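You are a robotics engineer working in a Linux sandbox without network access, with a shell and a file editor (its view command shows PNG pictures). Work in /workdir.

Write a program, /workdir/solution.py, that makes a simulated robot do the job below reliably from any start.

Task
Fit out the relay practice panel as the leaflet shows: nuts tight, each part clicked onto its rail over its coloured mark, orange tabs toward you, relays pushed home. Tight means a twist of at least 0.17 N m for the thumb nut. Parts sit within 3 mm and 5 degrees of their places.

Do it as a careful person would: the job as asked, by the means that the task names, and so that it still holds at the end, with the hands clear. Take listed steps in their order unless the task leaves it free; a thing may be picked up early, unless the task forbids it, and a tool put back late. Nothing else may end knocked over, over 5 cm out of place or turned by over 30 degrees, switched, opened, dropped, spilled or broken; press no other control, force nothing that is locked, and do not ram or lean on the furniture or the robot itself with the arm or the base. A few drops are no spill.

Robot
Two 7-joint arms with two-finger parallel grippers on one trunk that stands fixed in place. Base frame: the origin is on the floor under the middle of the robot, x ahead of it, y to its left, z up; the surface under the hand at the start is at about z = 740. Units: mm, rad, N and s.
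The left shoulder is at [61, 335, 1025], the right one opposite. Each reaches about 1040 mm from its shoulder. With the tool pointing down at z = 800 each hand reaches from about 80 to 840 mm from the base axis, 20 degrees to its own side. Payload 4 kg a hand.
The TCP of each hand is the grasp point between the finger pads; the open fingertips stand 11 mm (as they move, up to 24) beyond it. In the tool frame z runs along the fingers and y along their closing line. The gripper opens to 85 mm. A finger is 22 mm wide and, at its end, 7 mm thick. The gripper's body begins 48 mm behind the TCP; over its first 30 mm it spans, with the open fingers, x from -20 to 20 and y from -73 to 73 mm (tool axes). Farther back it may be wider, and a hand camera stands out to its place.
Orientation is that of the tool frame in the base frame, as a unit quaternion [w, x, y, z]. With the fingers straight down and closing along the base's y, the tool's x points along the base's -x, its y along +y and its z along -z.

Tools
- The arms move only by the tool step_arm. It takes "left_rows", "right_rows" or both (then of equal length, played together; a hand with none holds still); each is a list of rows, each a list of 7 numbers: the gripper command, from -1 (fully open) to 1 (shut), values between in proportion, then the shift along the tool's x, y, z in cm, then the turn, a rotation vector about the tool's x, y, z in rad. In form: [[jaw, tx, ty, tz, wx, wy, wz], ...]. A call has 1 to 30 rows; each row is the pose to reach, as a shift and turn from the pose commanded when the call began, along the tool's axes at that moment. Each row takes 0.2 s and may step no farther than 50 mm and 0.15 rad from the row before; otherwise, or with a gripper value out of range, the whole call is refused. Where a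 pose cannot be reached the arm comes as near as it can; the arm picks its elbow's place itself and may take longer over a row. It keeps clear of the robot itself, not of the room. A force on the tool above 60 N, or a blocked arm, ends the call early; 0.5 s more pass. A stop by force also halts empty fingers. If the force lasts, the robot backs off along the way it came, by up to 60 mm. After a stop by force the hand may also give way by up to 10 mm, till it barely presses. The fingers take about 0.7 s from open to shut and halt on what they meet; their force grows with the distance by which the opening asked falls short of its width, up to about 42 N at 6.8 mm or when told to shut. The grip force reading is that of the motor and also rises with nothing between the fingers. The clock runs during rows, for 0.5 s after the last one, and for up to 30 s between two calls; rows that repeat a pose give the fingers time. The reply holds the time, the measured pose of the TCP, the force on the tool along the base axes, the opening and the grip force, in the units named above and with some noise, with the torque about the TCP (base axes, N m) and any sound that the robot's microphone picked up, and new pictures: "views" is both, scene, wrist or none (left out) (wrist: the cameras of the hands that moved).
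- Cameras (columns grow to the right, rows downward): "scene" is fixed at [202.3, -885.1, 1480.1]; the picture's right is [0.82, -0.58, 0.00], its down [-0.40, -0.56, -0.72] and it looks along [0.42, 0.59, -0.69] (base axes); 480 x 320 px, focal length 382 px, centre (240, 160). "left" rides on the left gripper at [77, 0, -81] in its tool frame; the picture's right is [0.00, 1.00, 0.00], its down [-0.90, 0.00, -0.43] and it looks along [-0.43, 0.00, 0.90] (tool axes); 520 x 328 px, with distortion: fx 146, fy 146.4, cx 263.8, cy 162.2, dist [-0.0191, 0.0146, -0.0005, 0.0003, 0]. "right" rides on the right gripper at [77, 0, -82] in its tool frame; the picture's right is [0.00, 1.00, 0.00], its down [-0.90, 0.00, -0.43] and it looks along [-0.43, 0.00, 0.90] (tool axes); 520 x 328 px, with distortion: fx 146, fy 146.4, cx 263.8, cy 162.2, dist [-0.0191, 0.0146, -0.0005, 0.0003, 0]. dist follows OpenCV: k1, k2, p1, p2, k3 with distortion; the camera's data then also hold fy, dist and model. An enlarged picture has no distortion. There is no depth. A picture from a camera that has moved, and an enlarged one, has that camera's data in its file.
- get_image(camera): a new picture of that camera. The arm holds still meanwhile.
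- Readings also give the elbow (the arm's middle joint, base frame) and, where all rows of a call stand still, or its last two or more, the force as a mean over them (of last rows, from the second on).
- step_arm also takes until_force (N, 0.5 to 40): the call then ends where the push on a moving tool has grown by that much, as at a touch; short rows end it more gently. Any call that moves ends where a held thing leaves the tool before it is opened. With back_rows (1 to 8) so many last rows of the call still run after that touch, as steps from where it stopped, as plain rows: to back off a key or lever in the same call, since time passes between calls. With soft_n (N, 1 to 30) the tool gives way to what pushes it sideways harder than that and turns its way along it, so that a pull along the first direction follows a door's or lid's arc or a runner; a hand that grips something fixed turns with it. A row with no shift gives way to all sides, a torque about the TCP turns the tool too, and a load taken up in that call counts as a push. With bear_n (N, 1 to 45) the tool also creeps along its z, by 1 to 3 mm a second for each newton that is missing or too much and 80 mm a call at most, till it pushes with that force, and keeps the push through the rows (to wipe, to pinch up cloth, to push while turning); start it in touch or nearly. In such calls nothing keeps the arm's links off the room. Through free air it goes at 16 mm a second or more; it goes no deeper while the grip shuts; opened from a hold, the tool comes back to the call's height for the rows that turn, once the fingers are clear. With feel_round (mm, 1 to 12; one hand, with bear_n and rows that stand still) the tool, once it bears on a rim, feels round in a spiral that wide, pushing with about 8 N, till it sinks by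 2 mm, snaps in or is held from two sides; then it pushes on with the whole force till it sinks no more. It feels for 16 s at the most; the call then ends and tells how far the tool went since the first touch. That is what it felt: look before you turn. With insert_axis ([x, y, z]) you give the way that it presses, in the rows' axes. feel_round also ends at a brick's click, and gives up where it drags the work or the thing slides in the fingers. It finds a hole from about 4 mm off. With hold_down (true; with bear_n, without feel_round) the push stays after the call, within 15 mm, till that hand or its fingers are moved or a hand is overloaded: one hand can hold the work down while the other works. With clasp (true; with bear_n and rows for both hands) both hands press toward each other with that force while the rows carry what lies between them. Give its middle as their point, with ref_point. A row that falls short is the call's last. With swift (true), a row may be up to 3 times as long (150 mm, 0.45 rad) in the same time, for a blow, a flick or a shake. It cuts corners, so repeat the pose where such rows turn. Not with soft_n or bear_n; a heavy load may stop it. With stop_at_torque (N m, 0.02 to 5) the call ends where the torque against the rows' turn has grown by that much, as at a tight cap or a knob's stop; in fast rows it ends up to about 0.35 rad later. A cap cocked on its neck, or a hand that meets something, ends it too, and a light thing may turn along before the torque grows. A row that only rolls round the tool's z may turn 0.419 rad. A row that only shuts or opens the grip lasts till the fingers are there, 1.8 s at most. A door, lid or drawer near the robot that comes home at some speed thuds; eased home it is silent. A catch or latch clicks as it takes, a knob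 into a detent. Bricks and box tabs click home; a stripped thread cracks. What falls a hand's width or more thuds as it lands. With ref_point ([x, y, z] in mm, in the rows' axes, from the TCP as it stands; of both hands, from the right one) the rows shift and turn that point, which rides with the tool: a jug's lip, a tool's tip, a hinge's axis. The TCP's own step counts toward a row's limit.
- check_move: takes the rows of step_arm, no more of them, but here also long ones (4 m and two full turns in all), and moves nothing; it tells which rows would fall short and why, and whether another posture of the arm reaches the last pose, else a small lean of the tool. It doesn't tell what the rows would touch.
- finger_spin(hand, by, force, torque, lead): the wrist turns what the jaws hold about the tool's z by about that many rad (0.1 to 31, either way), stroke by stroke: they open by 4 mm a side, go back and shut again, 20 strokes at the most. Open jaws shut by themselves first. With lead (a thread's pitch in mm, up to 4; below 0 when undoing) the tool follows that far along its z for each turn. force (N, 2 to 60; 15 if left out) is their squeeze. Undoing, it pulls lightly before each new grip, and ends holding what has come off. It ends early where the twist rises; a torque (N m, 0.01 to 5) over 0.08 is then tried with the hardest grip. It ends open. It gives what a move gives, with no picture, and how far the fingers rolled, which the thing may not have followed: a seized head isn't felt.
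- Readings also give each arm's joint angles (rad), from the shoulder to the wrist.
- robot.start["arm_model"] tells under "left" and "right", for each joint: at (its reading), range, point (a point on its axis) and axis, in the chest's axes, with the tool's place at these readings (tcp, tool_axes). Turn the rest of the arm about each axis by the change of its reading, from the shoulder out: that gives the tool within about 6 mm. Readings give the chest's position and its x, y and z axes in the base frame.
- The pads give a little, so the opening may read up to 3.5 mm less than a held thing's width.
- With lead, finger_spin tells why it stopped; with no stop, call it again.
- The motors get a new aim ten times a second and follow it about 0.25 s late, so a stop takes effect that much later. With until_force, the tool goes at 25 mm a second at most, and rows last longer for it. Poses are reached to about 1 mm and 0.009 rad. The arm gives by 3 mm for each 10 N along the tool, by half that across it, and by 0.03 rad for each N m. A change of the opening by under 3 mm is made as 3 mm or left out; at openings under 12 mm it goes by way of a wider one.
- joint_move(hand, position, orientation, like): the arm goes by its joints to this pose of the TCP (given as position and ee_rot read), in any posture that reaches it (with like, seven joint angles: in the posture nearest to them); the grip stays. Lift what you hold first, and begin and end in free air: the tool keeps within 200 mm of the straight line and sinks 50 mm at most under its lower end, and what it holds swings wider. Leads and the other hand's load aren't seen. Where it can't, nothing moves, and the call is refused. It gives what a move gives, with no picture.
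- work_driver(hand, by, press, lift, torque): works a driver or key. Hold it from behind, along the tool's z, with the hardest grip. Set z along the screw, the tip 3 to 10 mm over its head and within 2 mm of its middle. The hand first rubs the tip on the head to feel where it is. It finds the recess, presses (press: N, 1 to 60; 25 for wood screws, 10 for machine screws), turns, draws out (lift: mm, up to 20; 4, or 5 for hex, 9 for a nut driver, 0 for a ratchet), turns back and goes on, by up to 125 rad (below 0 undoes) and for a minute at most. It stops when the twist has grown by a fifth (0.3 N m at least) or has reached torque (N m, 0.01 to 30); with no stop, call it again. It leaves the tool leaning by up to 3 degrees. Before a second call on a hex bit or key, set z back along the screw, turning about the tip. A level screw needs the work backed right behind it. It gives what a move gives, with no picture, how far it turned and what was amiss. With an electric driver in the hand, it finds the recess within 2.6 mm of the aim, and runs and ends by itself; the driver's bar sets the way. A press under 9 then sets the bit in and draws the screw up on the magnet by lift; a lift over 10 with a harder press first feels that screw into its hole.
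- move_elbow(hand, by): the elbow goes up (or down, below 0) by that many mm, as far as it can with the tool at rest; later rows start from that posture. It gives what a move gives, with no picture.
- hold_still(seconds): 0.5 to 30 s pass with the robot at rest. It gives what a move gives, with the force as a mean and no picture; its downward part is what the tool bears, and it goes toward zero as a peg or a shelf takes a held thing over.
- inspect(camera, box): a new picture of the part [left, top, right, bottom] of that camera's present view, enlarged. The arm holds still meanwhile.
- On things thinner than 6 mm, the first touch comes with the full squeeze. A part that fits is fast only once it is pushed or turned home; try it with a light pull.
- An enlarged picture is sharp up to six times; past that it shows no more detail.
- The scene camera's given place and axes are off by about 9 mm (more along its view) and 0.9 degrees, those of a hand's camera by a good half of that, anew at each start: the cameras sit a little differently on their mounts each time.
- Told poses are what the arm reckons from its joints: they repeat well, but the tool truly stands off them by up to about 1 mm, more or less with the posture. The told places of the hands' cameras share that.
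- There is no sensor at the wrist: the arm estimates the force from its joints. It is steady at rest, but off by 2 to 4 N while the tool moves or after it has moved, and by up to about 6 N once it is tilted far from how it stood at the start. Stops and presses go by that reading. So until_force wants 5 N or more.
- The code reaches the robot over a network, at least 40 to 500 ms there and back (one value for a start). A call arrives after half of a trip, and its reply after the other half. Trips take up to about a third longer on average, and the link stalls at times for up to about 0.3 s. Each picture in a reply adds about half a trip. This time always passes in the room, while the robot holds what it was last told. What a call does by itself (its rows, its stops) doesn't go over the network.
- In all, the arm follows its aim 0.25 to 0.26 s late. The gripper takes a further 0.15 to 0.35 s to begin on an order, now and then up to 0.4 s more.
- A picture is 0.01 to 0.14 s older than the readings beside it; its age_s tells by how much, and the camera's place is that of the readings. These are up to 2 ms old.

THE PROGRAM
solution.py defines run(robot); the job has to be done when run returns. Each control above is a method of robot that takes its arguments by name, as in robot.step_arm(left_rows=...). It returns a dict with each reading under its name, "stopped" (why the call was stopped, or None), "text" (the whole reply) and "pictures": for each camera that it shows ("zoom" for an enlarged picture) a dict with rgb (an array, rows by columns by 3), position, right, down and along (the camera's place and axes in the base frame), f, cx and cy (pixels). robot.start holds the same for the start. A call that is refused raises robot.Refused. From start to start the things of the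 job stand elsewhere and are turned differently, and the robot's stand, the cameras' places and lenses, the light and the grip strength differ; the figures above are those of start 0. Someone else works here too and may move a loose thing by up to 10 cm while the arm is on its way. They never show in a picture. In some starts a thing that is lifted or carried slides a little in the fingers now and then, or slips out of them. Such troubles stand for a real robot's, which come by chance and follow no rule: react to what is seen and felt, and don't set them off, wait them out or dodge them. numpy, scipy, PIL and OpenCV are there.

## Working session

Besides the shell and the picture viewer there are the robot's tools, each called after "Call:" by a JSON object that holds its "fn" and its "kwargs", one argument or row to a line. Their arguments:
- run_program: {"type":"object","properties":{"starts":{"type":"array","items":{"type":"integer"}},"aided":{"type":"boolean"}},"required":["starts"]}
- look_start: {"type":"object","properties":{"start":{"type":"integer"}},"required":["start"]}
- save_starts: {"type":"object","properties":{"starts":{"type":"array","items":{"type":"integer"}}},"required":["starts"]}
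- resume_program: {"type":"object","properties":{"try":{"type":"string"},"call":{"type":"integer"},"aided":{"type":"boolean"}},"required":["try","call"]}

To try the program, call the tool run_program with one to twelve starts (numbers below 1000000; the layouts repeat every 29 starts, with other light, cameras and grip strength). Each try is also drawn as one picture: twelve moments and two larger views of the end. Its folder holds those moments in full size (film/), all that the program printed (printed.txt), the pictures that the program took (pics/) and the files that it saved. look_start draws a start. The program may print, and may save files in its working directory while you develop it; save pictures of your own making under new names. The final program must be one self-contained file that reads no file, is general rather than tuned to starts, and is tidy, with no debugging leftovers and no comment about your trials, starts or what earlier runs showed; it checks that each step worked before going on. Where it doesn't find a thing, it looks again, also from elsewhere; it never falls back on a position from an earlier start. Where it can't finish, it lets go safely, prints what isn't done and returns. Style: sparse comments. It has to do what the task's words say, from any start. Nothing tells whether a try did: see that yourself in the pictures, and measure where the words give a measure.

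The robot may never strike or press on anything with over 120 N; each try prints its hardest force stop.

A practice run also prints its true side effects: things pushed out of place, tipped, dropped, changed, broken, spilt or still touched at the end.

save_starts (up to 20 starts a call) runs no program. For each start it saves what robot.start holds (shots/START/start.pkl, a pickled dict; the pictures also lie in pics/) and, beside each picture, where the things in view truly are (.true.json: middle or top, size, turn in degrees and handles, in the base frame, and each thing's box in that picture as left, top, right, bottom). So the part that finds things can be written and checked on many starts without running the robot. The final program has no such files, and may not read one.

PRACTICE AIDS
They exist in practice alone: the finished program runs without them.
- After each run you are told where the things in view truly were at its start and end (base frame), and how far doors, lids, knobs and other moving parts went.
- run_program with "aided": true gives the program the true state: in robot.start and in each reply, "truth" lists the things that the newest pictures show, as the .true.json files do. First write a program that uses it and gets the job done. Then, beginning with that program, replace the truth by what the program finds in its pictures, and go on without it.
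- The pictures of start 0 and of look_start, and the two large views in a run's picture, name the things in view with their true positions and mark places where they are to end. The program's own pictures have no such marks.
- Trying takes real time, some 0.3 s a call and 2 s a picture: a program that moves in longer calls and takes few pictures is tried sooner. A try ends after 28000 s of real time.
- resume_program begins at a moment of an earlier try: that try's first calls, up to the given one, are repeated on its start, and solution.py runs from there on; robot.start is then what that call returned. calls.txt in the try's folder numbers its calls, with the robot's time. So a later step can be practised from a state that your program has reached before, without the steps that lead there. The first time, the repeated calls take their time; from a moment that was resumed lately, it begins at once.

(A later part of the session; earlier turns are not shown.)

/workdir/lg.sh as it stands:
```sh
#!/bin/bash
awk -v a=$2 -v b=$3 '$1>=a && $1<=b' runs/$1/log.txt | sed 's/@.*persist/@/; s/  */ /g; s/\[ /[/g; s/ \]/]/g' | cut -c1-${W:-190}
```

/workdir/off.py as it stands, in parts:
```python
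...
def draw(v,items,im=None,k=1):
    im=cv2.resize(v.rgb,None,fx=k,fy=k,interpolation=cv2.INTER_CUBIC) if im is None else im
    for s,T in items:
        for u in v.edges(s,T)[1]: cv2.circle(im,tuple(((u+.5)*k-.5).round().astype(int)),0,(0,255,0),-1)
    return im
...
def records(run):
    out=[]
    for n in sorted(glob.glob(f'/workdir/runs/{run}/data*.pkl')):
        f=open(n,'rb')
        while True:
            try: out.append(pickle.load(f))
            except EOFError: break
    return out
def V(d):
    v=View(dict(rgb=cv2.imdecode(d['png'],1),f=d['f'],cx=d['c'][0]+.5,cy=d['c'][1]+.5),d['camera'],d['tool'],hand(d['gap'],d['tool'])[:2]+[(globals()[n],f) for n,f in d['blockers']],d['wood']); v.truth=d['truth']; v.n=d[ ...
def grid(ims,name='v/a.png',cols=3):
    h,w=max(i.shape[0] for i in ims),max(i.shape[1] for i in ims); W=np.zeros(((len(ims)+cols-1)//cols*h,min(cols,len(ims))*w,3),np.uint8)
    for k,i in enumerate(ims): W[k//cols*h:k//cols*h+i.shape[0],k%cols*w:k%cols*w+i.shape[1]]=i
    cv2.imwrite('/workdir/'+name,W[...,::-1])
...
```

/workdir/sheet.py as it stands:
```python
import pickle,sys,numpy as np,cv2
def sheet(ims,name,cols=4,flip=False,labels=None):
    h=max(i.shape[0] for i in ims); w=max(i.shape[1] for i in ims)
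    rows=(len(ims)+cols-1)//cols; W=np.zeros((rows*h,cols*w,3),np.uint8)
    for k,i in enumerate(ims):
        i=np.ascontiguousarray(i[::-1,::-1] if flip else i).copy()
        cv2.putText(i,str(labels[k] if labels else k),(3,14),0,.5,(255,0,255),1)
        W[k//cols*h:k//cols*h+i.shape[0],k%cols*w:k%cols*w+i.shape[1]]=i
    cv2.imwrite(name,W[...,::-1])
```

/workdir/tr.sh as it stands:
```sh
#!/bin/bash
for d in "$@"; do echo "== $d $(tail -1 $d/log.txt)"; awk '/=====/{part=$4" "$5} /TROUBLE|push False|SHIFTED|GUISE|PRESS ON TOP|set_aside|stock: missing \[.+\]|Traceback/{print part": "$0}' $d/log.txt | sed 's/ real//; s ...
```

Call:
{"fn": "run_program", "kwargs": {
  "starts": [29,32,33,34,35,36,37,38,39,49],
  "aided": false
}}

```text
start 29: the program ran to its end; ended at 2884 s after 1159 calls; force stops 0; side effects: none; picture: runs/024_start29/film.png
truly, at the start (base frame, mm): perforated plate middle [524.0, -74.0, 760.0], turned 12.0 degrees; mounting rail middle [597.0, 98.0, 760.0], turned -2.0 degrees; mounting rail middle [600.0, 167.0, 760.0], turned -2.0 degrees; thumb nut middle [516.0, 390.0, 749.0], turned 127.0 degrees; thumb nut middle [548.0, 307.0, 749.0], turned 28.0 degrees; thumb nut middle [699.0, 19.0, 749.0], turned -180.0 degrees; thumb nut middle [479.0, 271.0, 749.0], turned 16.0 degrees; wide black relay base middle [746.0, -584.0, 754.0], turned -25.0 degrees; narrow black relay base middle [743.0, -59.0, 751.0], turned -164.0 degrees; grey relay base middle [493.0, -503.0, 754.0], turned 59.0 degrees; blue relay base middle [443.0, -403.0, 751.0], turned 127.0 degrees; circuit breaker middle [664.0, 266.0, 778.0], turned -80.0 degrees; earth bar middle [691.0, 349.0, 748.0], turned -58.0 degrees; grey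 terminal block middle [471.0, -297.0, 746.0], turned 85.0 degrees; blue terminal block middle [823.0, -378.0, 746.0], turned -180.0 degrees; red terminal block middle [673.0, -307.0, 746.0], turned 82.0 degrees
truly, at the end (base frame, mm): perforated plate middle [531.0, -94.0, 760.0], turned -87.0 degrees; mounting rail middle [577.0, -92.0, 767.0], turned 92.0 degrees; mounting rail middle [483.0, -96.0, 767.0], turned 93.0 degrees; thumb nut middle [572.0, 16.0, 773.0], turned 18.0 degrees; thumb nut middle [478.0, 11.0, 773.0], turned -75.0 degrees; thumb nut middle [489.0, -204.0, 773.0], turned -176.0 degrees; thumb nut middle [583.0, -200.0, 773.0], turned 65.0 degrees; wide black relay base middle [482.0, -118.0, 777.0], turned -87.0 degrees; narrow black relay base middle [477.0, -29.0, 777.0], turned -87.0 degrees; grey relay base middle [484.0, -164.0, 777.0], turned -87.0 degrees; blue relay base middle [479.0, -72.0, 777.0], turned -87.0 degrees; circuit breaker middle [574.0, -22.0, 801.0], turned -87.0 degrees; earth bar middle [581.0, -158.0, 782.0], turned 93.0 degrees; grey terminal block middle [577.0, -85.0, 786.0], turned 93.0 degrees; blue terminal block middle [579.0, -111.0, 786.0], turned 93.0 degrees; red terminal block middle [577.0, -72.0, 786.0], turned 93.0 degrees
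The panel is fitted out.

start 32: the program ran to its end; ended at 2743 s after 1380 calls; force stops 0; side effects: none; picture: runs/024_start32/film.png
truly, at the start (base frame, mm): perforated plate middle [505.0, -6.0, 760.0], turned -94.0 degrees; mounting rail middle [492.0, 203.0, 760.0], turned -9.0 degrees; mounting rail middle [503.0, 272.0, 760.0], turned -9.0 degrees; thumb nut middle [334.0, 420.0, 749.0], turned -169.0 degrees; thumb nut middle [317.0, 522.0, 749.0], turned 29.0 degrees; thumb nut middle [352.0, 277.0, 749.0], turned -157.0 degrees; thumb nut middle [504.0, 432.0, 749.0], turned 41.0 degrees; wide black relay base middle [346.0, -129.0, 754.0], turned -15.0 degrees; narrow black relay base middle [568.0, -202.0, 751.0], turned 108.0 degrees; grey relay base middle [388.0, -468.0, 754.0], turned 149.0 degrees; blue relay base middle [420.0, -224.0, 751.0], turned -176.0 degrees; circuit breaker middle [534.0, 350.0, 778.0], turned -88.0 degrees; earth bar middle [598.0, 410.0, 748.0], turned -92.0 degrees; grey terminal block middle [635.0, -186.0, 746.0], turned -29.0 degrees; blue terminal block middle [552.0, -475.0, 746.0], turned 11.0 degrees; red terminal block middle [395.0, -331.0, 746.0], turned -14.0 degrees
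truly, at the end (base frame, mm): perforated plate middle [503.0, -5.0, 760.0], turned -93.0 degrees; mounting rail middle [455.0, -3.0, 767.0], turned 87.0 degrees; mounting rail middle [550.0, -7.0, 767.0], turned -93.0 degrees; thumb nut middle [545.0, -115.0, 773.0], turned 38.0 degrees; thumb nut middle [554.0, 101.0, 773.0], turned -51.0 degrees; thumb nut middle [451.0, -110.0, 773.0], turned 134.0 degrees; thumb nut middle [461.0, 105.0, 773.0], turned -59.0 degrees; wide black relay base middle [452.0, -23.0, 777.0], turned -93.0 degrees; narrow black relay base middle [456.0, 66.0, 777.0], turned -93.0 degrees; grey relay base middle [449.0, -70.0, 777.0], turned -92.0 degrees; blue relay base middle [454.0, 23.0, 777.0], turned -92.0 degrees; circuit breaker middle [553.0, 63.0, 801.0], turned -92.0 degrees; earth bar middle [546.0, -73.0, 782.0], turned -92.0 degrees; grey terminal block middle [549.0, -13.0, 786.0], turned 87.0 degrees; blue terminal block middle [549.0, -26.0, 786.0], turned 87.0 degrees; red terminal block middle [550.0, 13.0, 786.0], turned 88.0 degrees
The panel is fitted out.

start 33: the program ran to its end; ended at 2925 s after 1151 calls; force stops 0; side effects: none; picture: runs/024_start33/film.png
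truly, at the start (base frame, mm): perforated plate middle [480.0, 90.0, 760.0], turned -90.0 degrees; mounting rail middle [498.0, 300.0, 760.0], turned 2.0 degrees; mounting rail middle [496.0, 370.0, 760.0], turned 2.0 degrees; thumb nut middle [368.0, 248.0, 749.0], turned 77.0 degrees; thumb nut middle [682.0, 340.0, 749.0], turned 56.0 degrees; thumb nut middle [425.0, 542.0, 749.0], turned 160.0 degrees; thumb nut middle [294.0, 492.0, 749.0], turned 41.0 degrees; wide black relay base middle [392.0, -416.0, 754.0], turned -160.0 degrees; narrow black relay base middle [414.0, -99.0, 751.0], turned 144.0 degrees; grey relay base middle [384.0, -302.0, 754.0], turned -81.0 degrees; blue relay base middle [618.0, -198.0, 751.0], turned -69.0 degrees; circuit breaker middle [562.0, 467.0, 778.0], turned -100.0 degrees; earth bar middle [447.0, 464.0, 748.0], turned 72.0 degrees; grey terminal block middle [338.0, -124.0, 746.0], turned -3.0 degrees; blue terminal block middle [330.0, -201.0, 746.0], turned 179.0 degrees; red terminal block middle [304.0, -289.0, 746.0], turned -17.0 degrees
truly, at the end (base frame, mm): perforated plate middle [480.0, 92.0, 760.0], turned -91.0 degrees; mounting rail middle [527.0, 91.0, 767.0], turned 89.0 degrees; mounting rail middle [433.0, 92.0, 767.0], turned 89.0 degrees; thumb nut middle [525.0, -17.0, 773.0], turned -8.0 degrees; thumb nut middle [435.0, 201.0, 773.0], turned 168.0 degrees; thumb nut middle [431.0, -15.0, 773.0], turned -115.0 degrees; thumb nut middle [529.0, 199.0, 773.0], turned 46.0 degrees; wide black relay base middle [429.0, 72.0, 777.0], turned -91.0 degrees; narrow black relay base middle [431.0, 161.0, 777.0], turned -91.0 degrees; grey relay base middle [429.0, 25.0, 777.0], turned -91.0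 degrees; blue relay base middle [430.0, 118.0, 777.0], turned -91.0 degrees; circuit breaker middle [528.0, 161.0, 801.0], turned -91.0 degrees; earth bar middle [526.0, 25.0, 782.0], turned -91.0 degrees; grey terminal block middle [527.0, 97.0, 786.0], turned 89.0 degrees; blue terminal block middle [526.0, 71.0, 786.0], turned -91.0 degrees; red terminal block middle [527.0, 110.0, 786.0], turned 89.0 degrees
The panel is fitted out.

start 34: the program ran to its end; ended at 2539 s after 1112 calls; force stops 0; side effects: none; picture: runs/024_start34/film.png
truly, at the start (base frame, mm): perforated plate middle [478.0, -25.0, 760.0], turned -89.0 degrees; mounting rail middle [478.0, 178.0, 760.0], turned -12.0 degrees; mounting rail middle [493.0, 247.0, 760.0], turned -12.0 degrees; thumb nut middle [691.0, 303.0, 749.0], turned 153.0 degrees; thumb nut middle [462.0, 454.0, 749.0], turned -170.0 degrees; thumb nut middle [522.0, 508.0, 749.0], turned -77.0 degrees; thumb nut middle [314.0, 219.0, 749.0], turned 24.0 degrees; wide black relay base middle [323.0, -107.0, 754.0], turned 162.0 degrees; narrow black relay base middle [307.0, 77.0, 751.0], turned -32.0 degrees; grey relay base middle [322.0, -384.0, 754.0], turned -3.0 degrees; blue relay base middle [343.0, -504.0, 751.0], turned 164.0 degrees; circuit breaker middle [593.0, 378.0, 778.0], turned -104.0 degrees; earth bar middle [357.0, 499.0, 748.0], turned 94.0 degrees; grey terminal block middle [572.0, -323.0, 746.0], turned 49.0 degrees; blue terminal block middle [400.0, -397.0, 746.0], turned 24.0 degrees; red terminal block middle [368.0, -204.0, 746.0], turned -167.0 degrees
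truly, at the end (base frame, mm): perforated plate middle [478.0, -26.0, 760.0], turned -90.0 degrees; mounting rail middle [432.0, -25.0, 767.0], turned 90.0 degrees; mounting rail middle [525.0, -26.0, 767.0], turned 90.0 degrees; thumb nut middle [525.0, -134.0, 773.0], turned 46.0 degrees; thumb nut middle [432.0, 82.0, 773.0], turned 55.0 degrees; thumb nut middle [526.0, 82.0, 773.0], turned 135.0 degrees; thumb nut middle [431.0, -134.0, 773.0], turned 62.0 degrees; wide black relay base middle [428.0, -47.0, 777.0], turned -90.0 degrees; narrow black relay base middle [429.0, 42.0, 777.0], turned -90.0 degrees; grey relay base middle [428.0, -94.0, 777.0], turned -91.0 degrees; blue relay base middle [428.0, -1.0, 777.0], turned -90.0 degrees; circuit breaker middle [526.0, 44.0, 801.0], turned -90.0 degrees; earth bar middle [525.0, -92.0, 782.0], turned -91.0 degrees; grey terminal block middle [525.0, -32.0, 786.0], turned -90.0 degrees; blue terminal block middle [525.0, -45.0, 786.0], turned -90.0 degrees; red terminal block middle [525.0, -6.0, 786.0], turned 90.0 degrees
The panel is fitted out.

start 35: the program ran to its end; ended at 2765 s after 1198 calls; force stops 0; side effects: none; picture: runs/024_start35/film.png
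truly, at the start (base frame, mm): perforated plate middle [630.0, -101.0, 760.0], turned -87.0 degrees; mounting rail middle [635.0, 91.0, 760.0], turned -2.0 degrees; mounting rail middle [637.0, 161.0, 760.0], turned -2.0 degrees; thumb nut middle [797.0, 84.0, 749.0], turned -72.0 degrees; thumb nut middle [608.0, 443.0, 749.0], turned 48.0 degrees; thumb nut middle [505.0, 246.0, 749.0], turned 10.0 degrees; thumb nut middle [490.0, 13.0, 749.0], turned -11.0 degrees; wide black relay base middle [479.0, -192.0, 754.0], turned 17.0 degrees; narrow black relay base middle [519.0, -280.0, 754.0], turned -102.0 degrees; grey relay base middle [649.0, -579.0, 754.0], turned -146.0 degrees; blue relay base middle [538.0, -338.0, 754.0], turned -74.0 degrees; circuit breaker middle [649.0, 284.0, 778.0], turned -60.0 degrees; earth bar middle [743.0, 282.0, 748.0], turned -137.0 degrees; grey terminal block middle [743.0, -288.0, 746.0], turned -57.0 degrees; blue terminal block middle [790.0, -367.0, 746.0], turned -113.0 degrees; red terminal block middle [566.0, -441.0, 746.0], turned 131.0 degrees
truly, at the end (base frame, mm): perforated plate middle [630.0, -100.0, 760.0], turned -88.0 degrees; mounting rail middle [677.0, -97.0, 767.0], turned 92.0 degrees; mounting rail middle [583.0, -102.0, 767.0], turned 92.0 degrees; thumb nut middle [587.0, -210.0, 773.0], turned 68.0 degrees; thumb nut middle [672.0, 10.0, 773.0], turned -81.0 degrees; thumb nut middle [578.0, 6.0, 773.0], turned -91.0 degrees; thumb nut middle [681.0, -206.0, 773.0], turned -42.0 degrees; wide black relay base middle [580.0, -123.0, 777.0], turned -88.0 degrees; narrow black relay base middle [577.0, -34.0, 777.0], turned -88.0 degrees; grey relay base middle [582.0, -170.0, 777.0],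 turned -88.0 degrees; blue relay base middle [579.0, -77.0, 777.0], turned -88.0 degrees; circuit breaker middle [674.0, -28.0, 801.0], turned -88.0 degrees; earth bar middle [679.0, -164.0, 782.0], turned 91.0 degrees; grey terminal block middle [676.0, -91.0, 786.0], turned 92.0 degrees; blue terminal block middle [677.0, -117.0, 786.0], turned 93.0 degrees; red terminal block middle [676.0, -78.0, 786.0], turned -88.0 degrees
The panel is fitted out.

start 36: the program ran to its end; ended at 2983 s after 1314 calls; force stops 0; side effects: none; picture: runs/024_start36/film.png
truly, at the start (base frame, mm): perforated plate middle [584.0, 78.0, 760.0], turned 98.0 degrees; mounting rail middle [539.0, 298.0, 760.0], turned 6.0 degrees; mounting rail middle [531.0, 367.0, 760.0], turned 6.0 degrees; thumb nut middle [412.0, 563.0, 749.0], turned -125.0 degrees; thumb nut middle [471.0, 454.0, 749.0], turned -5.0 degrees; thumb nut middle [605.0, 592.0, 749.0], turned 114.0 degrees; thumb nut middle [553.0, 610.0, 749.0], turned -44.0 degrees; wide black relay base middle [438.0, -419.0, 754.0], turned -101.0 degrees; narrow black relay base middle [398.0, -82.0, 751.0], turned -13.0 degrees; grey relay base middle [344.0, -196.0, 754.0], turned -1.0 degrees; blue relay base middle [406.0, 85.0, 751.0], turned -123.0 degrees; circuit breaker middle [582.0, 489.0, 778.0], turned -56.0 degrees; earth bar middle [677.0, 463.0, 748.0], turned -5.0 degrees; grey terminal block middle [424.0, 11.0, 746.0], turned 92.0 degrees; blue terminal block middle [745.0, -168.0, 746.0], turned -131.0 degrees; red terminal block middle [660.0, -246.0, 746.0], turned -170.0 degrees
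truly, at the end (base frame, mm): perforated plate middle [575.0, 99.0, 760.0], turned -92.0 degrees; mounting rail middle [622.0, 97.0, 767.0], turned -92.0 degrees; mounting rail middle [528.0, 99.0, 767.0], turned 88.0 degrees; thumb nut middle [619.0, -11.0, 773.0], turned -54.0 degrees; thumb nut middle [525.0, -8.0, 773.0], turned -27.0 degrees; thumb nut middle [532.0, 208.0, 773.0], turned -116.0 degrees; thumb nut middle [626.0, 205.0, 773.0], turned 109.0 degrees; wide black relay base middle [525.0, 79.0, 777.0], turned -92.0 degrees; narrow black relay base middle [527.0, 168.0, 777.0], turned -92.0 degrees; grey relay base middle [523.0, 32.0, 777.0], turned -91.0 degrees; blue relay base middle [526.0, 125.0, 777.0], turned -92.0 degrees; circuit breaker middle [624.0, 167.0, 801.0], turned -92.0 degrees; earth bar middle [620.0, 31.0, 782.0], turned -92.0 degrees; grey terminal block middle [623.0, 104.0, 786.0], turned 88.0 degrees; blue terminal block middle [622.0, 78.0, 786.0], turned 88.0 degrees; red terminal block middle [623.0, 117.0, 786.0], turned 89.0 degrees
The panel is fitted out.

start 37: the program ran to its end; ended at 4190 s after 2489 calls; force stops 0; side effects: kit timer on the floor; picture: runs/024_start37/film.png
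truly, at the start (base frame, mm): perforated plate middle [447.0, -76.0, 760.0], turned -178.0 degrees; mounting rail middle [471.0, 114.0, 760.0], turned 21.0 degrees; mounting rail middle [445.0, 179.0, 760.0], turned 21.0 degrees; thumb nut middle [420.0, 375.0, 749.0], turned 78.0 degrees; thumb nut middle [468.0, 372.0, 749.0], turned 171.0 degrees; thumb nut middle [294.0, 186.0, 749.0], turned 59.0 degrees; thumb nut middle [484.0, 438.0, 749.0], turned -97.0 degrees; wide black relay base middle [339.0, -506.0, 754.0], turned 86.0 degrees; narrow black relay base middle [593.0, -478.0, 751.0], turned -4.0 degrees; grey relay base middle [352.0, -237.0, 754.0], turned -116.0 degrees; blue relay base middle [415.0, -376.0, 751.0], turned 158.0 degrees; circuit breaker middle [449.0, 276.0, 778.0], turned -91.0 degrees; earth bar middle [671.0, 203.0, 748.0], turned 113.0 degrees; grey terminal block middle [625.0, -146.0, 746.0], turned 99.0 degrees; blue terminal block middle [331.0, -348.0, 746.0], turned -51.0 degrees; red terminal block middle [661.0, -539.0, 746.0], turned -176.0 degrees
truly, at the end (base frame, mm): perforated plate middle [448.0, -74.0, 760.0], turned -178.0 degrees; mounting rail middle [447.0, -26.0, 767.0], turned -178.0 degrees; mounting rail middle [450.0, -120.0, 767.0], turned -178.0 degrees; thumb nut middle [341.0, -124.0, 773.0], turned 87.0 degrees; thumb nut middle [338.0, -30.0, 773.0], turned 3.0 degrees; thumb nut middle [557.0, -117.0, 773.0], turned -113.0 degrees; thumb nut middle [554.0, -23.0, 773.0], turned 58.0 degrees; wide black relay base middle [425.0, -24.0, 777.0], turned -178.0 degrees; narrow black relay base middle [514.0, -22.0, 777.0], turned -178.0 degrees; grey relay base middle [378.0, -26.0, 777.0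], turned -178.0 degrees; blue relay base middle [471.0, -23.0, 777.0], turned -178.0 degrees; circuit breaker middle [519.0, -118.0, 801.0], turned -178.0 degrees; earth bar middle [383.0, -123.0, 782.0], turned -178.0 degrees; grey terminal block middle [456.0, -121.0, 786.0], turned 2.0 degrees; blue terminal block middle [430.0, -121.0, 786.0], turned -179.0 degrees; red terminal block middle [469.0, -120.0, 786.0], turned 1.0 degrees
Stopped: the timer is not to be seen. Not done: fit the timer; turn the orange tabs toward the robot

start 38: the program ran to its end; ended at 859 s after 542 calls; force stops 0; side effects: none; picture: runs/024_start38/film.png
truly, at the start (base frame, mm): perforated plate middle [430.0, 74.0, 760.0], turned -169.0 degrees; mounting rail middle [417.0, 250.0, 760.0], turned -2.0 degrees; mounting rail middle [420.0, 320.0, 760.0], turned -2.0 degrees; thumb nut middle [590.0, 530.0, 749.0], turned -153.0 degrees; thumb nut middle [361.0, 478.0, 749.0], turned -18.0 degrees; thumb nut middle [246.0, 137.0, 749.0], turned -119.0 degrees; thumb nut middle [398.0, 409.0, 749.0], turned -50.0 degrees; wide black relay base middle [312.0, -248.0, 754.0], turned 171.0 degrees; narrow black relay base middle [349.0, -130.0, 751.0], turned 65.0 degrees; grey relay base middle [425.0, -457.0, 754.0], turned -179.0 degrees; blue relay base middle [251.0, -253.0, 751.0], turned 14.0 degrees; circuit breaker middle [483.0, 391.0, 778.0], turned -95.0 degrees; earth bar middle [583.0, 260.0, 748.0], turned 172.0 degrees; grey terminal block middle [703.0, -314.0, 746.0], turned -128.0 degrees; blue terminal block middle [258.0, -137.0, 746.0], turned 65.0 degrees; red terminal block middle [590.0, -214.0, 746.0], turned -52.0 degrees
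truly, at the end (base frame, mm): perforated plate middle [430.0, 74.0, 760.0], turned -169.0 degrees; mounting rail middle [448.0, -74.0, 744.0], turned 0.0 degrees; mounting rail middle [420.0, 320.0, 760.0], turned -2.0 degrees; thumb nut middle [590.0, 530.0, 749.0], turned -153.0 degrees; thumb nut middle [361.0, 478.0, 749.0], turned -18.0 degrees; thumb nut middle [246.0, 137.0, 749.0], turned -119.0 degrees; thumb nut middle [398.0, 409.0, 749.0], turned -50.0 degrees; wide black relay base middle [312.0, -248.0, 754.0], turned 171.0 degrees; narrow black relay base middle [349.0, -130.0, 751.0], turned 65.0 degrees; grey relay base middle [425.0, -457.0, 754.0], turned -179.0 degrees; blue relay base middle [251.0, -253.0, 751.0], turned 14.0 degrees; circuit breaker middle [483.0, 391.0, 778.0], turned -95.0 degrees; earth bar middle [583.0, 260.0, 748.0], turned 172.0 degrees; grey terminal block middle [703.0, -314.0, 746.0], turned -128.0 degrees; blue terminal block middle [258.0, -137.0, 746.0], turned 65.0 degrees; red terminal block middle [590.0, -214.0, 746.0], turned -52.0 degrees
Stopped: the fingers did not shut on the part as they should. Not done: fit the rail; fit the rail; fit the thumb nut; fit the thumb nut; fit the thumb nut; fit the thumb nut; fit the circuit breaker; fit the earth bar; fit the red block; fit the grey block; fit the grey block; fit the blue block; fit the narrow black base; fit the blue base; fit the wide black base; fit the grey base; fit the clear relay; fit the clear relay; fit the amber relay; fit the timer; turn the orange tabs toward the robot

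start 39: the program ran to its end; ended at 2538 s after 1140 calls; force stops 0; side effects: none; picture: runs/024_start39/film.png
truly, at the start (base frame, mm): perforated plate middle [530.0, 90.0, 760.0], turned -90.0 degrees; mounting rail middle [556.0, 271.0, 760.0], turned 4.0 degrees; mounting rail middle [551.0, 341.0, 760.0], turned 4.0 degrees; thumb nut middle [415.0, 604.0, 749.0], turned -38.0 degrees; thumb nut middle [387.0, 386.0, 749.0], turned 148.0 degrees; thumb nut middle [543.0, 582.0, 749.0], turned 142.0 degrees; thumb nut middle [606.0, 413.0, 749.0], turned 70.0 degrees; wide black relay base middle [723.0, -340.0, 754.0], turned 53.0 degrees; narrow black relay base middle [367.0, 6.0, 751.0], turned -19.0 degrees; grey relay base middle [391.0, -280.0, 754.0], turned -104.0 degrees; blue relay base middle [449.0, -181.0, 751.0], turned -72.0 degrees; circuit breaker middle [610.0, 483.0, 778.0], turned -63.0 degrees; earth bar middle [487.0, 477.0, 748.0], turned -170.0 degrees; grey terminal block middle [625.0, -163.0, 746.0], turned -158.0 degrees; blue terminal block middle [709.0, -178.0, 746.0], turned -21.0 degrees; red terminal block middle [397.0, -393.0, 746.0], turned -79.0 degrees
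truly, at the end (base frame, mm): perforated plate middle [529.0, 91.0, 760.0], turned -90.0 degrees; mounting rail middle [482.0, 90.0, 767.0], turned -90.0 degrees; mounting rail middle [576.0, 90.0, 767.0], turned -90.0 degrees; thumb nut middle [481.0, -17.0, 773.0], turned 17.0 degrees; thumb nut middle [575.0, -17.0, 773.0], turned 85.0 degrees; thumb nut middle [576.0, 199.0, 773.0], turned 125.0 degrees; thumb nut middle [482.0, 199.0, 773.0], turned 50.0 degrees; wide black relay base middle [478.0, 70.0, 777.0], turned -90.0 degrees; narrow black relay base middle [479.0, 159.0, 777.0], turned -90.0 degrees; grey relay base middle [478.0, 23.0, 777.0], turned -90.0 degrees; blue relay base middle [479.0, 116.0, 777.0], turned -90.0 degrees; circuit breaker middle [576.0, 161.0, 801.0], turned -90.0 degrees; earth bar middle [575.0, 25.0, 782.0], turned -90.0 degrees; grey terminal block middle [576.0, 97.0, 786.0], turned 91.0 degrees; blue terminal block middle [575.0, 71.0, 786.0], turned 90.0 degrees; red terminal block middle [576.0, 110.0, 786.0], turned 90.0 degrees
The panel is fitted out.

start 49: the program ran to its end; ended at 2222 s after 1292 calls; force stops 0; side effects: kit nut01 on the floor; picture: runs/024_start49/film.png
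truly, at the start (base frame, mm): perforated plate middle [669.0, -40.0, 760.0], turned 89.0 degrees; mounting rail middle [623.0, 143.0, 760.0], turned -3.0 degrees; mounting rail middle [627.0, 213.0, 760.0], turned -3.0 degrees; thumb nut middle [502.0, 376.0, 749.0], turned 22.0 degrees; thumb nut middle [818.0, 307.0, 749.0], turned 42.0 degrees; thumb nut middle [678.0, 408.0, 749.0], turned 96.0 degrees; thumb nut middle [477.0, 279.0, 749.0], turned 83.0 degrees; wide black relay base middle [660.0, -571.0, 754.0], turned -123.0 degrees; narrow black relay base middle [495.0, 1.0, 751.0], turned -144.0 degrees; grey relay base middle [508.0, -309.0, 754.0], turned 78.0 degrees; blue relay base middle [769.0, -550.0, 751.0], turned -17.0 degrees; circuit breaker middle [717.0, 300.0, 778.0], turned -115.0 degrees; earth bar middle [582.0, 321.0, 748.0], turned 161.0 degrees; grey terminal block middle [500.0, -415.0, 746.0], turned -166.0 degrees; blue terminal block middle [738.0, -303.0, 746.0], turned -173.0 degrees; red terminal block middle [821.0, -400.0, 746.0], turned 133.0 degrees
truly, at the end (base frame, mm): perforated plate middle [655.0, -41.0, 760.0], turned 94.0 degrees; mounting rail middle [607.0, -44.0, 767.0], turned -86.0 degrees; mounting rail middle [702.0, -38.0, 767.0], turned -86.0 degrees; thumb nut middle [710.0, -145.0, 773.0], turned -34.0 degrees; thumb nut middle [452.0, 585.0, 11.0], turned -148.0 degrees; thumb nut middle [616.0, -153.0, 773.0], turned 65.0 degrees; thumb nut middle [600.0, 63.0, 773.0], turned -39.0 degrees; wide black relay base middle [660.0, -571.0, 754.0], turned -123.0 degrees; narrow black relay base middle [495.0, 1.0, 751.0], turned -144.0 degrees; grey relay base middle [508.0, -309.0, 754.0], turned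 78.0 degrees; blue relay base middle [769.0, -550.0, 751.0], turned -17.0 degrees; circuit breaker middle [717.0, 300.0, 778.0], turned -115.0 degrees; earth bar middle [582.0, 321.0, 748.0], turned 161.0 degrees; grey terminal block middle [500.0, -415.0, 746.0], turned -166.0 degrees; blue terminal block middle [738.0, -303.0, 746.0], turned -173.0 degrees; red terminal block middle [821.0, -400.0, 746.0], turned 133.0 degrees
Stopped: the thumb nut is not to be seen. Not done: fit the thumb nut; fit the circuit breaker; fit the earth bar; fit the red block; fit the grey block; fit the grey block; fit the blue block; fit the narrow black base; fit the blue base; fit the wide black base; fit the grey base; fit the clear relay; fit the clear relay; fit the amber relay; fit the timer; turn the orange tabs toward the robot
```

```bash
cd /workdir; cp -r src src_v3; W=150 N=16 ./tr.sh runs/024_start*
```

```text
== runs/024_start29 1159  2884 end real 5952 cpu 218 MB 302
thumb nut: 403 1231 set_aside
narrow black: 786 2132 SHIFTED False
== runs/024_start32 1380  2743 end real 5843 cpu 258 MB 300
thumb nut: 407 1070 TROUBLE the left arm stopped: stopped in row 4 (left hand): the held thing left the tool; the commanded pose is now the measured o
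thumb nut: 432 1108 SHIFTED False
thumb nut: 445 1124 SHIFTED False
thumb nut: 459 1143 SHIFTED False
thumb nut: 473 1165 SHIFTED False
thumb nut: 487 1184 SHIFTED False
thumb nut: 501 1207 SHIFTED False
thumb nut: 515 1228 SHIFTED False
thumb nut: 529 1251 SHIFTED False
thumb nut: 543 1272 SHIFTED False
thumb nut: 557 1294 SHIFTED False
thumb nut: 571 1315 SHIFTED False
thumb nut: 585 1339 SHIFTED False
thumb nut: 599 1360 SHIFTED False
thumb nut: 613 1383 SHIFTED False
thumb nut: 627 1404 SHIFTED False
== runs/024_start33 1151  2925 end real 6176 cpu 205 MB 296
thumb nut: 218 431 TROUBLE the fingers did not shut on the part as they should @ advance fetch pick take
clear relay: 956 2540 push False 6.7:7 6.7:13 6.7:19 6.7:24 6.7:29 6.6:35 6.4:40 6.3:46 6.2:48 5.8:50 5.9:2 side [-3.3 -7.1] [-1.8 0.6 5.9 0.5 1.5 -0.
amber relay: 1035 2696 SHIFTED False
amber relay: 1037 2701 SHIFTED False
amber relay: 1079 2792 push False 5.1:9 5.1:15 5.1:22 5.1:28 5.0:34 4.8:40 4.7:44 4.5:49 4.4:51 4.4:1 side [-4.2 -4.3] [-1.6 0.5 4.4 1. 1.5 0.9]
== runs/024_start34 1112  2538 end real 5296 cpu 187 MB 298
== runs/024_start35 1198  2764 end real 5858 cpu 225 MB 299
thumb nut: 407 1181 SHIFTED False
thumb nut: 409 1188 SHIFTED False
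thumb nut: 409 1188 set_aside
earth bar: 523 1565 TROUBLE something has been moved @ advance fetch pick
earth bar: 548 1621 SHIFTED False
red block: 627 1761 SHIFTED False
clear relay: 991 2419 SHIFTED False
clear relay: 1071 2549 push False 5.1:4 5.1:9 5.1:14 5.1:18 5.0:24 4.9:28 4.8:33 4.7:38 4.5:42 4.0:46 2.0:45 0.6:45 -1.8:44 -1.5:-0 side [-2.6 0.1] [ 
clear relay: 1072 2549 SHIFTED False
clear relay: 1076 2553 SHIFTED False
== runs/024_start36 1314  2983 end real 6385 cpu 252 MB 301
: 146 249 stock: missing ['circuit breaker']
rail: 153 263 stock: missing ['circuit breaker']
blue base: 848 2141 SHIFTED False
grey base: 909 2242 TROUBLE something has been moved @ advance fetch pick
clear relay: 965 2345 TROUBLE the right arm stopped: stopped in row 5 (right hand): the held thing left the tool; the commanded pose is now the measur
clear relay: 987 2383 GUISE CHANGED [ 3.2 -0.1 -7.5 -7.4]
clear relay: 987 2383 SHIFTED False
clear relay: 1081 2570 push False 5.1:5 5.1:11 5.1:16 5.1:22 4.9:26 4.8:31 4.7:37 4.6:40 4.4:45 2.6:45 0.2:45 -1.4:47 -1.4:-1 side [-5.4 3.7] [-1.2 -0
clear relay: 1082 2570 SHIFTED False
clear relay: 1086 2574 SHIFTED False
clear relay: 1110 2609 push False 5.5:4 5.4:9 5.4:14 5.3:19 5.2:24 5.2:29 5.2:34 5.1:39 5.0:44 4.0:46 1.2:45 -8.5:39 -8.4:0 side [1.5 0. ] [-1. -0.6 -
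clear relay: 1111 2609 SHIFTED False
clear relay: 1114 2614 PRESS ON TOP
clear relay: 1130 2638 push False 42.2:5 42.1:10 42.1:16 42.0:21 42.0:26 42.0:31 41.9:36 41.9:41 41.9:44 41.9:48 41.9:50 42.4:1 side [-6.7 5.2] [ 5.1 
clear relay: 1135 2646 stock: missing ['clear relay']
clear relay: 1155 2684 GUISE CHANGED [ -2.3 -2.6 -7.2 -10. ]
== runs/024_start37 2489  4190 end real 7997 cpu 492 MB 294
thumb nut: 405 1108 TROUBLE something has been moved @ advance fetch pick
blue block: 708 1728 TROUBLE the right arm stopped: stopped in row 5 (right hand): the held thing left the tool; the commanded pose is now the measure
grey base: 908 2045 TROUBLE the left arm stopped: stopped in row 5 (left hand): the held thing left the tool; the commanded pose is now the measured o
timer: 1130 2434 TROUBLE the right arm stopped: stopped in row 5 (right hand): the held thing left the tool; the commanded pose is now the measured on
timer: 1139 2454 stock: missing ['timer']
timer: 1200 2541 stock: missing ['timer']
timer: 1200 2541 stock: missing ['timer']
timer: 1200 2541 TROUBLE the timer is not to be seen @ advance fetch
timer: 1207 2563 stock: missing ['timer']
timer: 1261 2629 stock: missing ['timer']
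timer: 1261 2629 stock: missing ['timer']
timer: 1261 2629 TROUBLE the timer is not to be seen @ advance fetch
timer: 1268 2652 stock: missing ['timer']
timer: 1318 2700 stock: missing ['timer']
timer: 1318 2700 stock: missing ['timer']
timer: 1318 2700 TROUBLE the timer is not to be seen @ advance fetch
== runs/024_start38  542   859 end real 1668 cpu 125 MB 263
rail: 195 286 SHIFTED False
rail: 209 300 SHIFTED False
rail: 229 322 SHIFTED False
rail: 241 352 TROUBLE the fingers did not shut on the part as they should @ advance hand_over take
rail: 255 378 TROUBLE the fingers did not shut on the part as they should @ advance hand_over take
rail: 315 478 SHIFTED False
rail: 329 497 SHIFTED False
rail: 343 514 SHIFTED False
rail: 357 535 SHIFTED False
rail: 367 558 TROUBLE the fingers did not shut on the part as they should @ advance hand_over take
rail: 381 584 TROUBLE the fingers did not shut on the part as they should @ advance hand_over take
rail: 395 610 TROUBLE the fingers did not shut on the part as they should @ advance hand_over take
rail: 409 636 TROUBLE the fingers did not shut on the part as they should @ advance hand_over take
rail: 423 662 TROUBLE the fingers did not shut on the part as they should @ advance hand_over take
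rail: 437 687 TROUBLE the fingers did not shut on the part as they should @ advance hand_over take
rail: 486 780 SHIFTED False
== runs/024_start39 1140  2538 end real 5247 cpu 257 MB 299
thumb nut: 257 438 TROUBLE something has been moved @ advance fetch pick
== runs/024_start49 1292  2222 end real 4076 cpu 306 MB 263
thumb nut: 226 335 set_aside
thumb nut: 315 628 set_aside
thumb nut: 479 1222 SHIFTED False
thumb nut: 483 1232 SHIFTED False
thumb nut: 483 1232 set_aside
thumb nut: 507 1287 SHIFTED False
thumb nut: 520 1310 SHIFTED False
thumb nut: 537 1344 SHIFTED False
thumb nut: 550 1368 SHIFTED False
thumb nut: 566 1400 TROUBLE the right arm stopped: stopped in row 13 (right hand): the held thing left the tool; the commanded pose is now the measure
thumb nut: 573 1411 stock: missing ['thumb nut']
thumb nut: 621 1454 stock: missing ['thumb nut']
thumb nut: 621 1454 stock: missing ['thumb nut']
thumb nut: 621 1454 TROUBLE the thumb nut is not to be seen @ advance fetch
thumb nut: 627 1468 stock: missing ['thumb nut']
thumb nut: 675 1512 stock: missing ['thumb nut']
```

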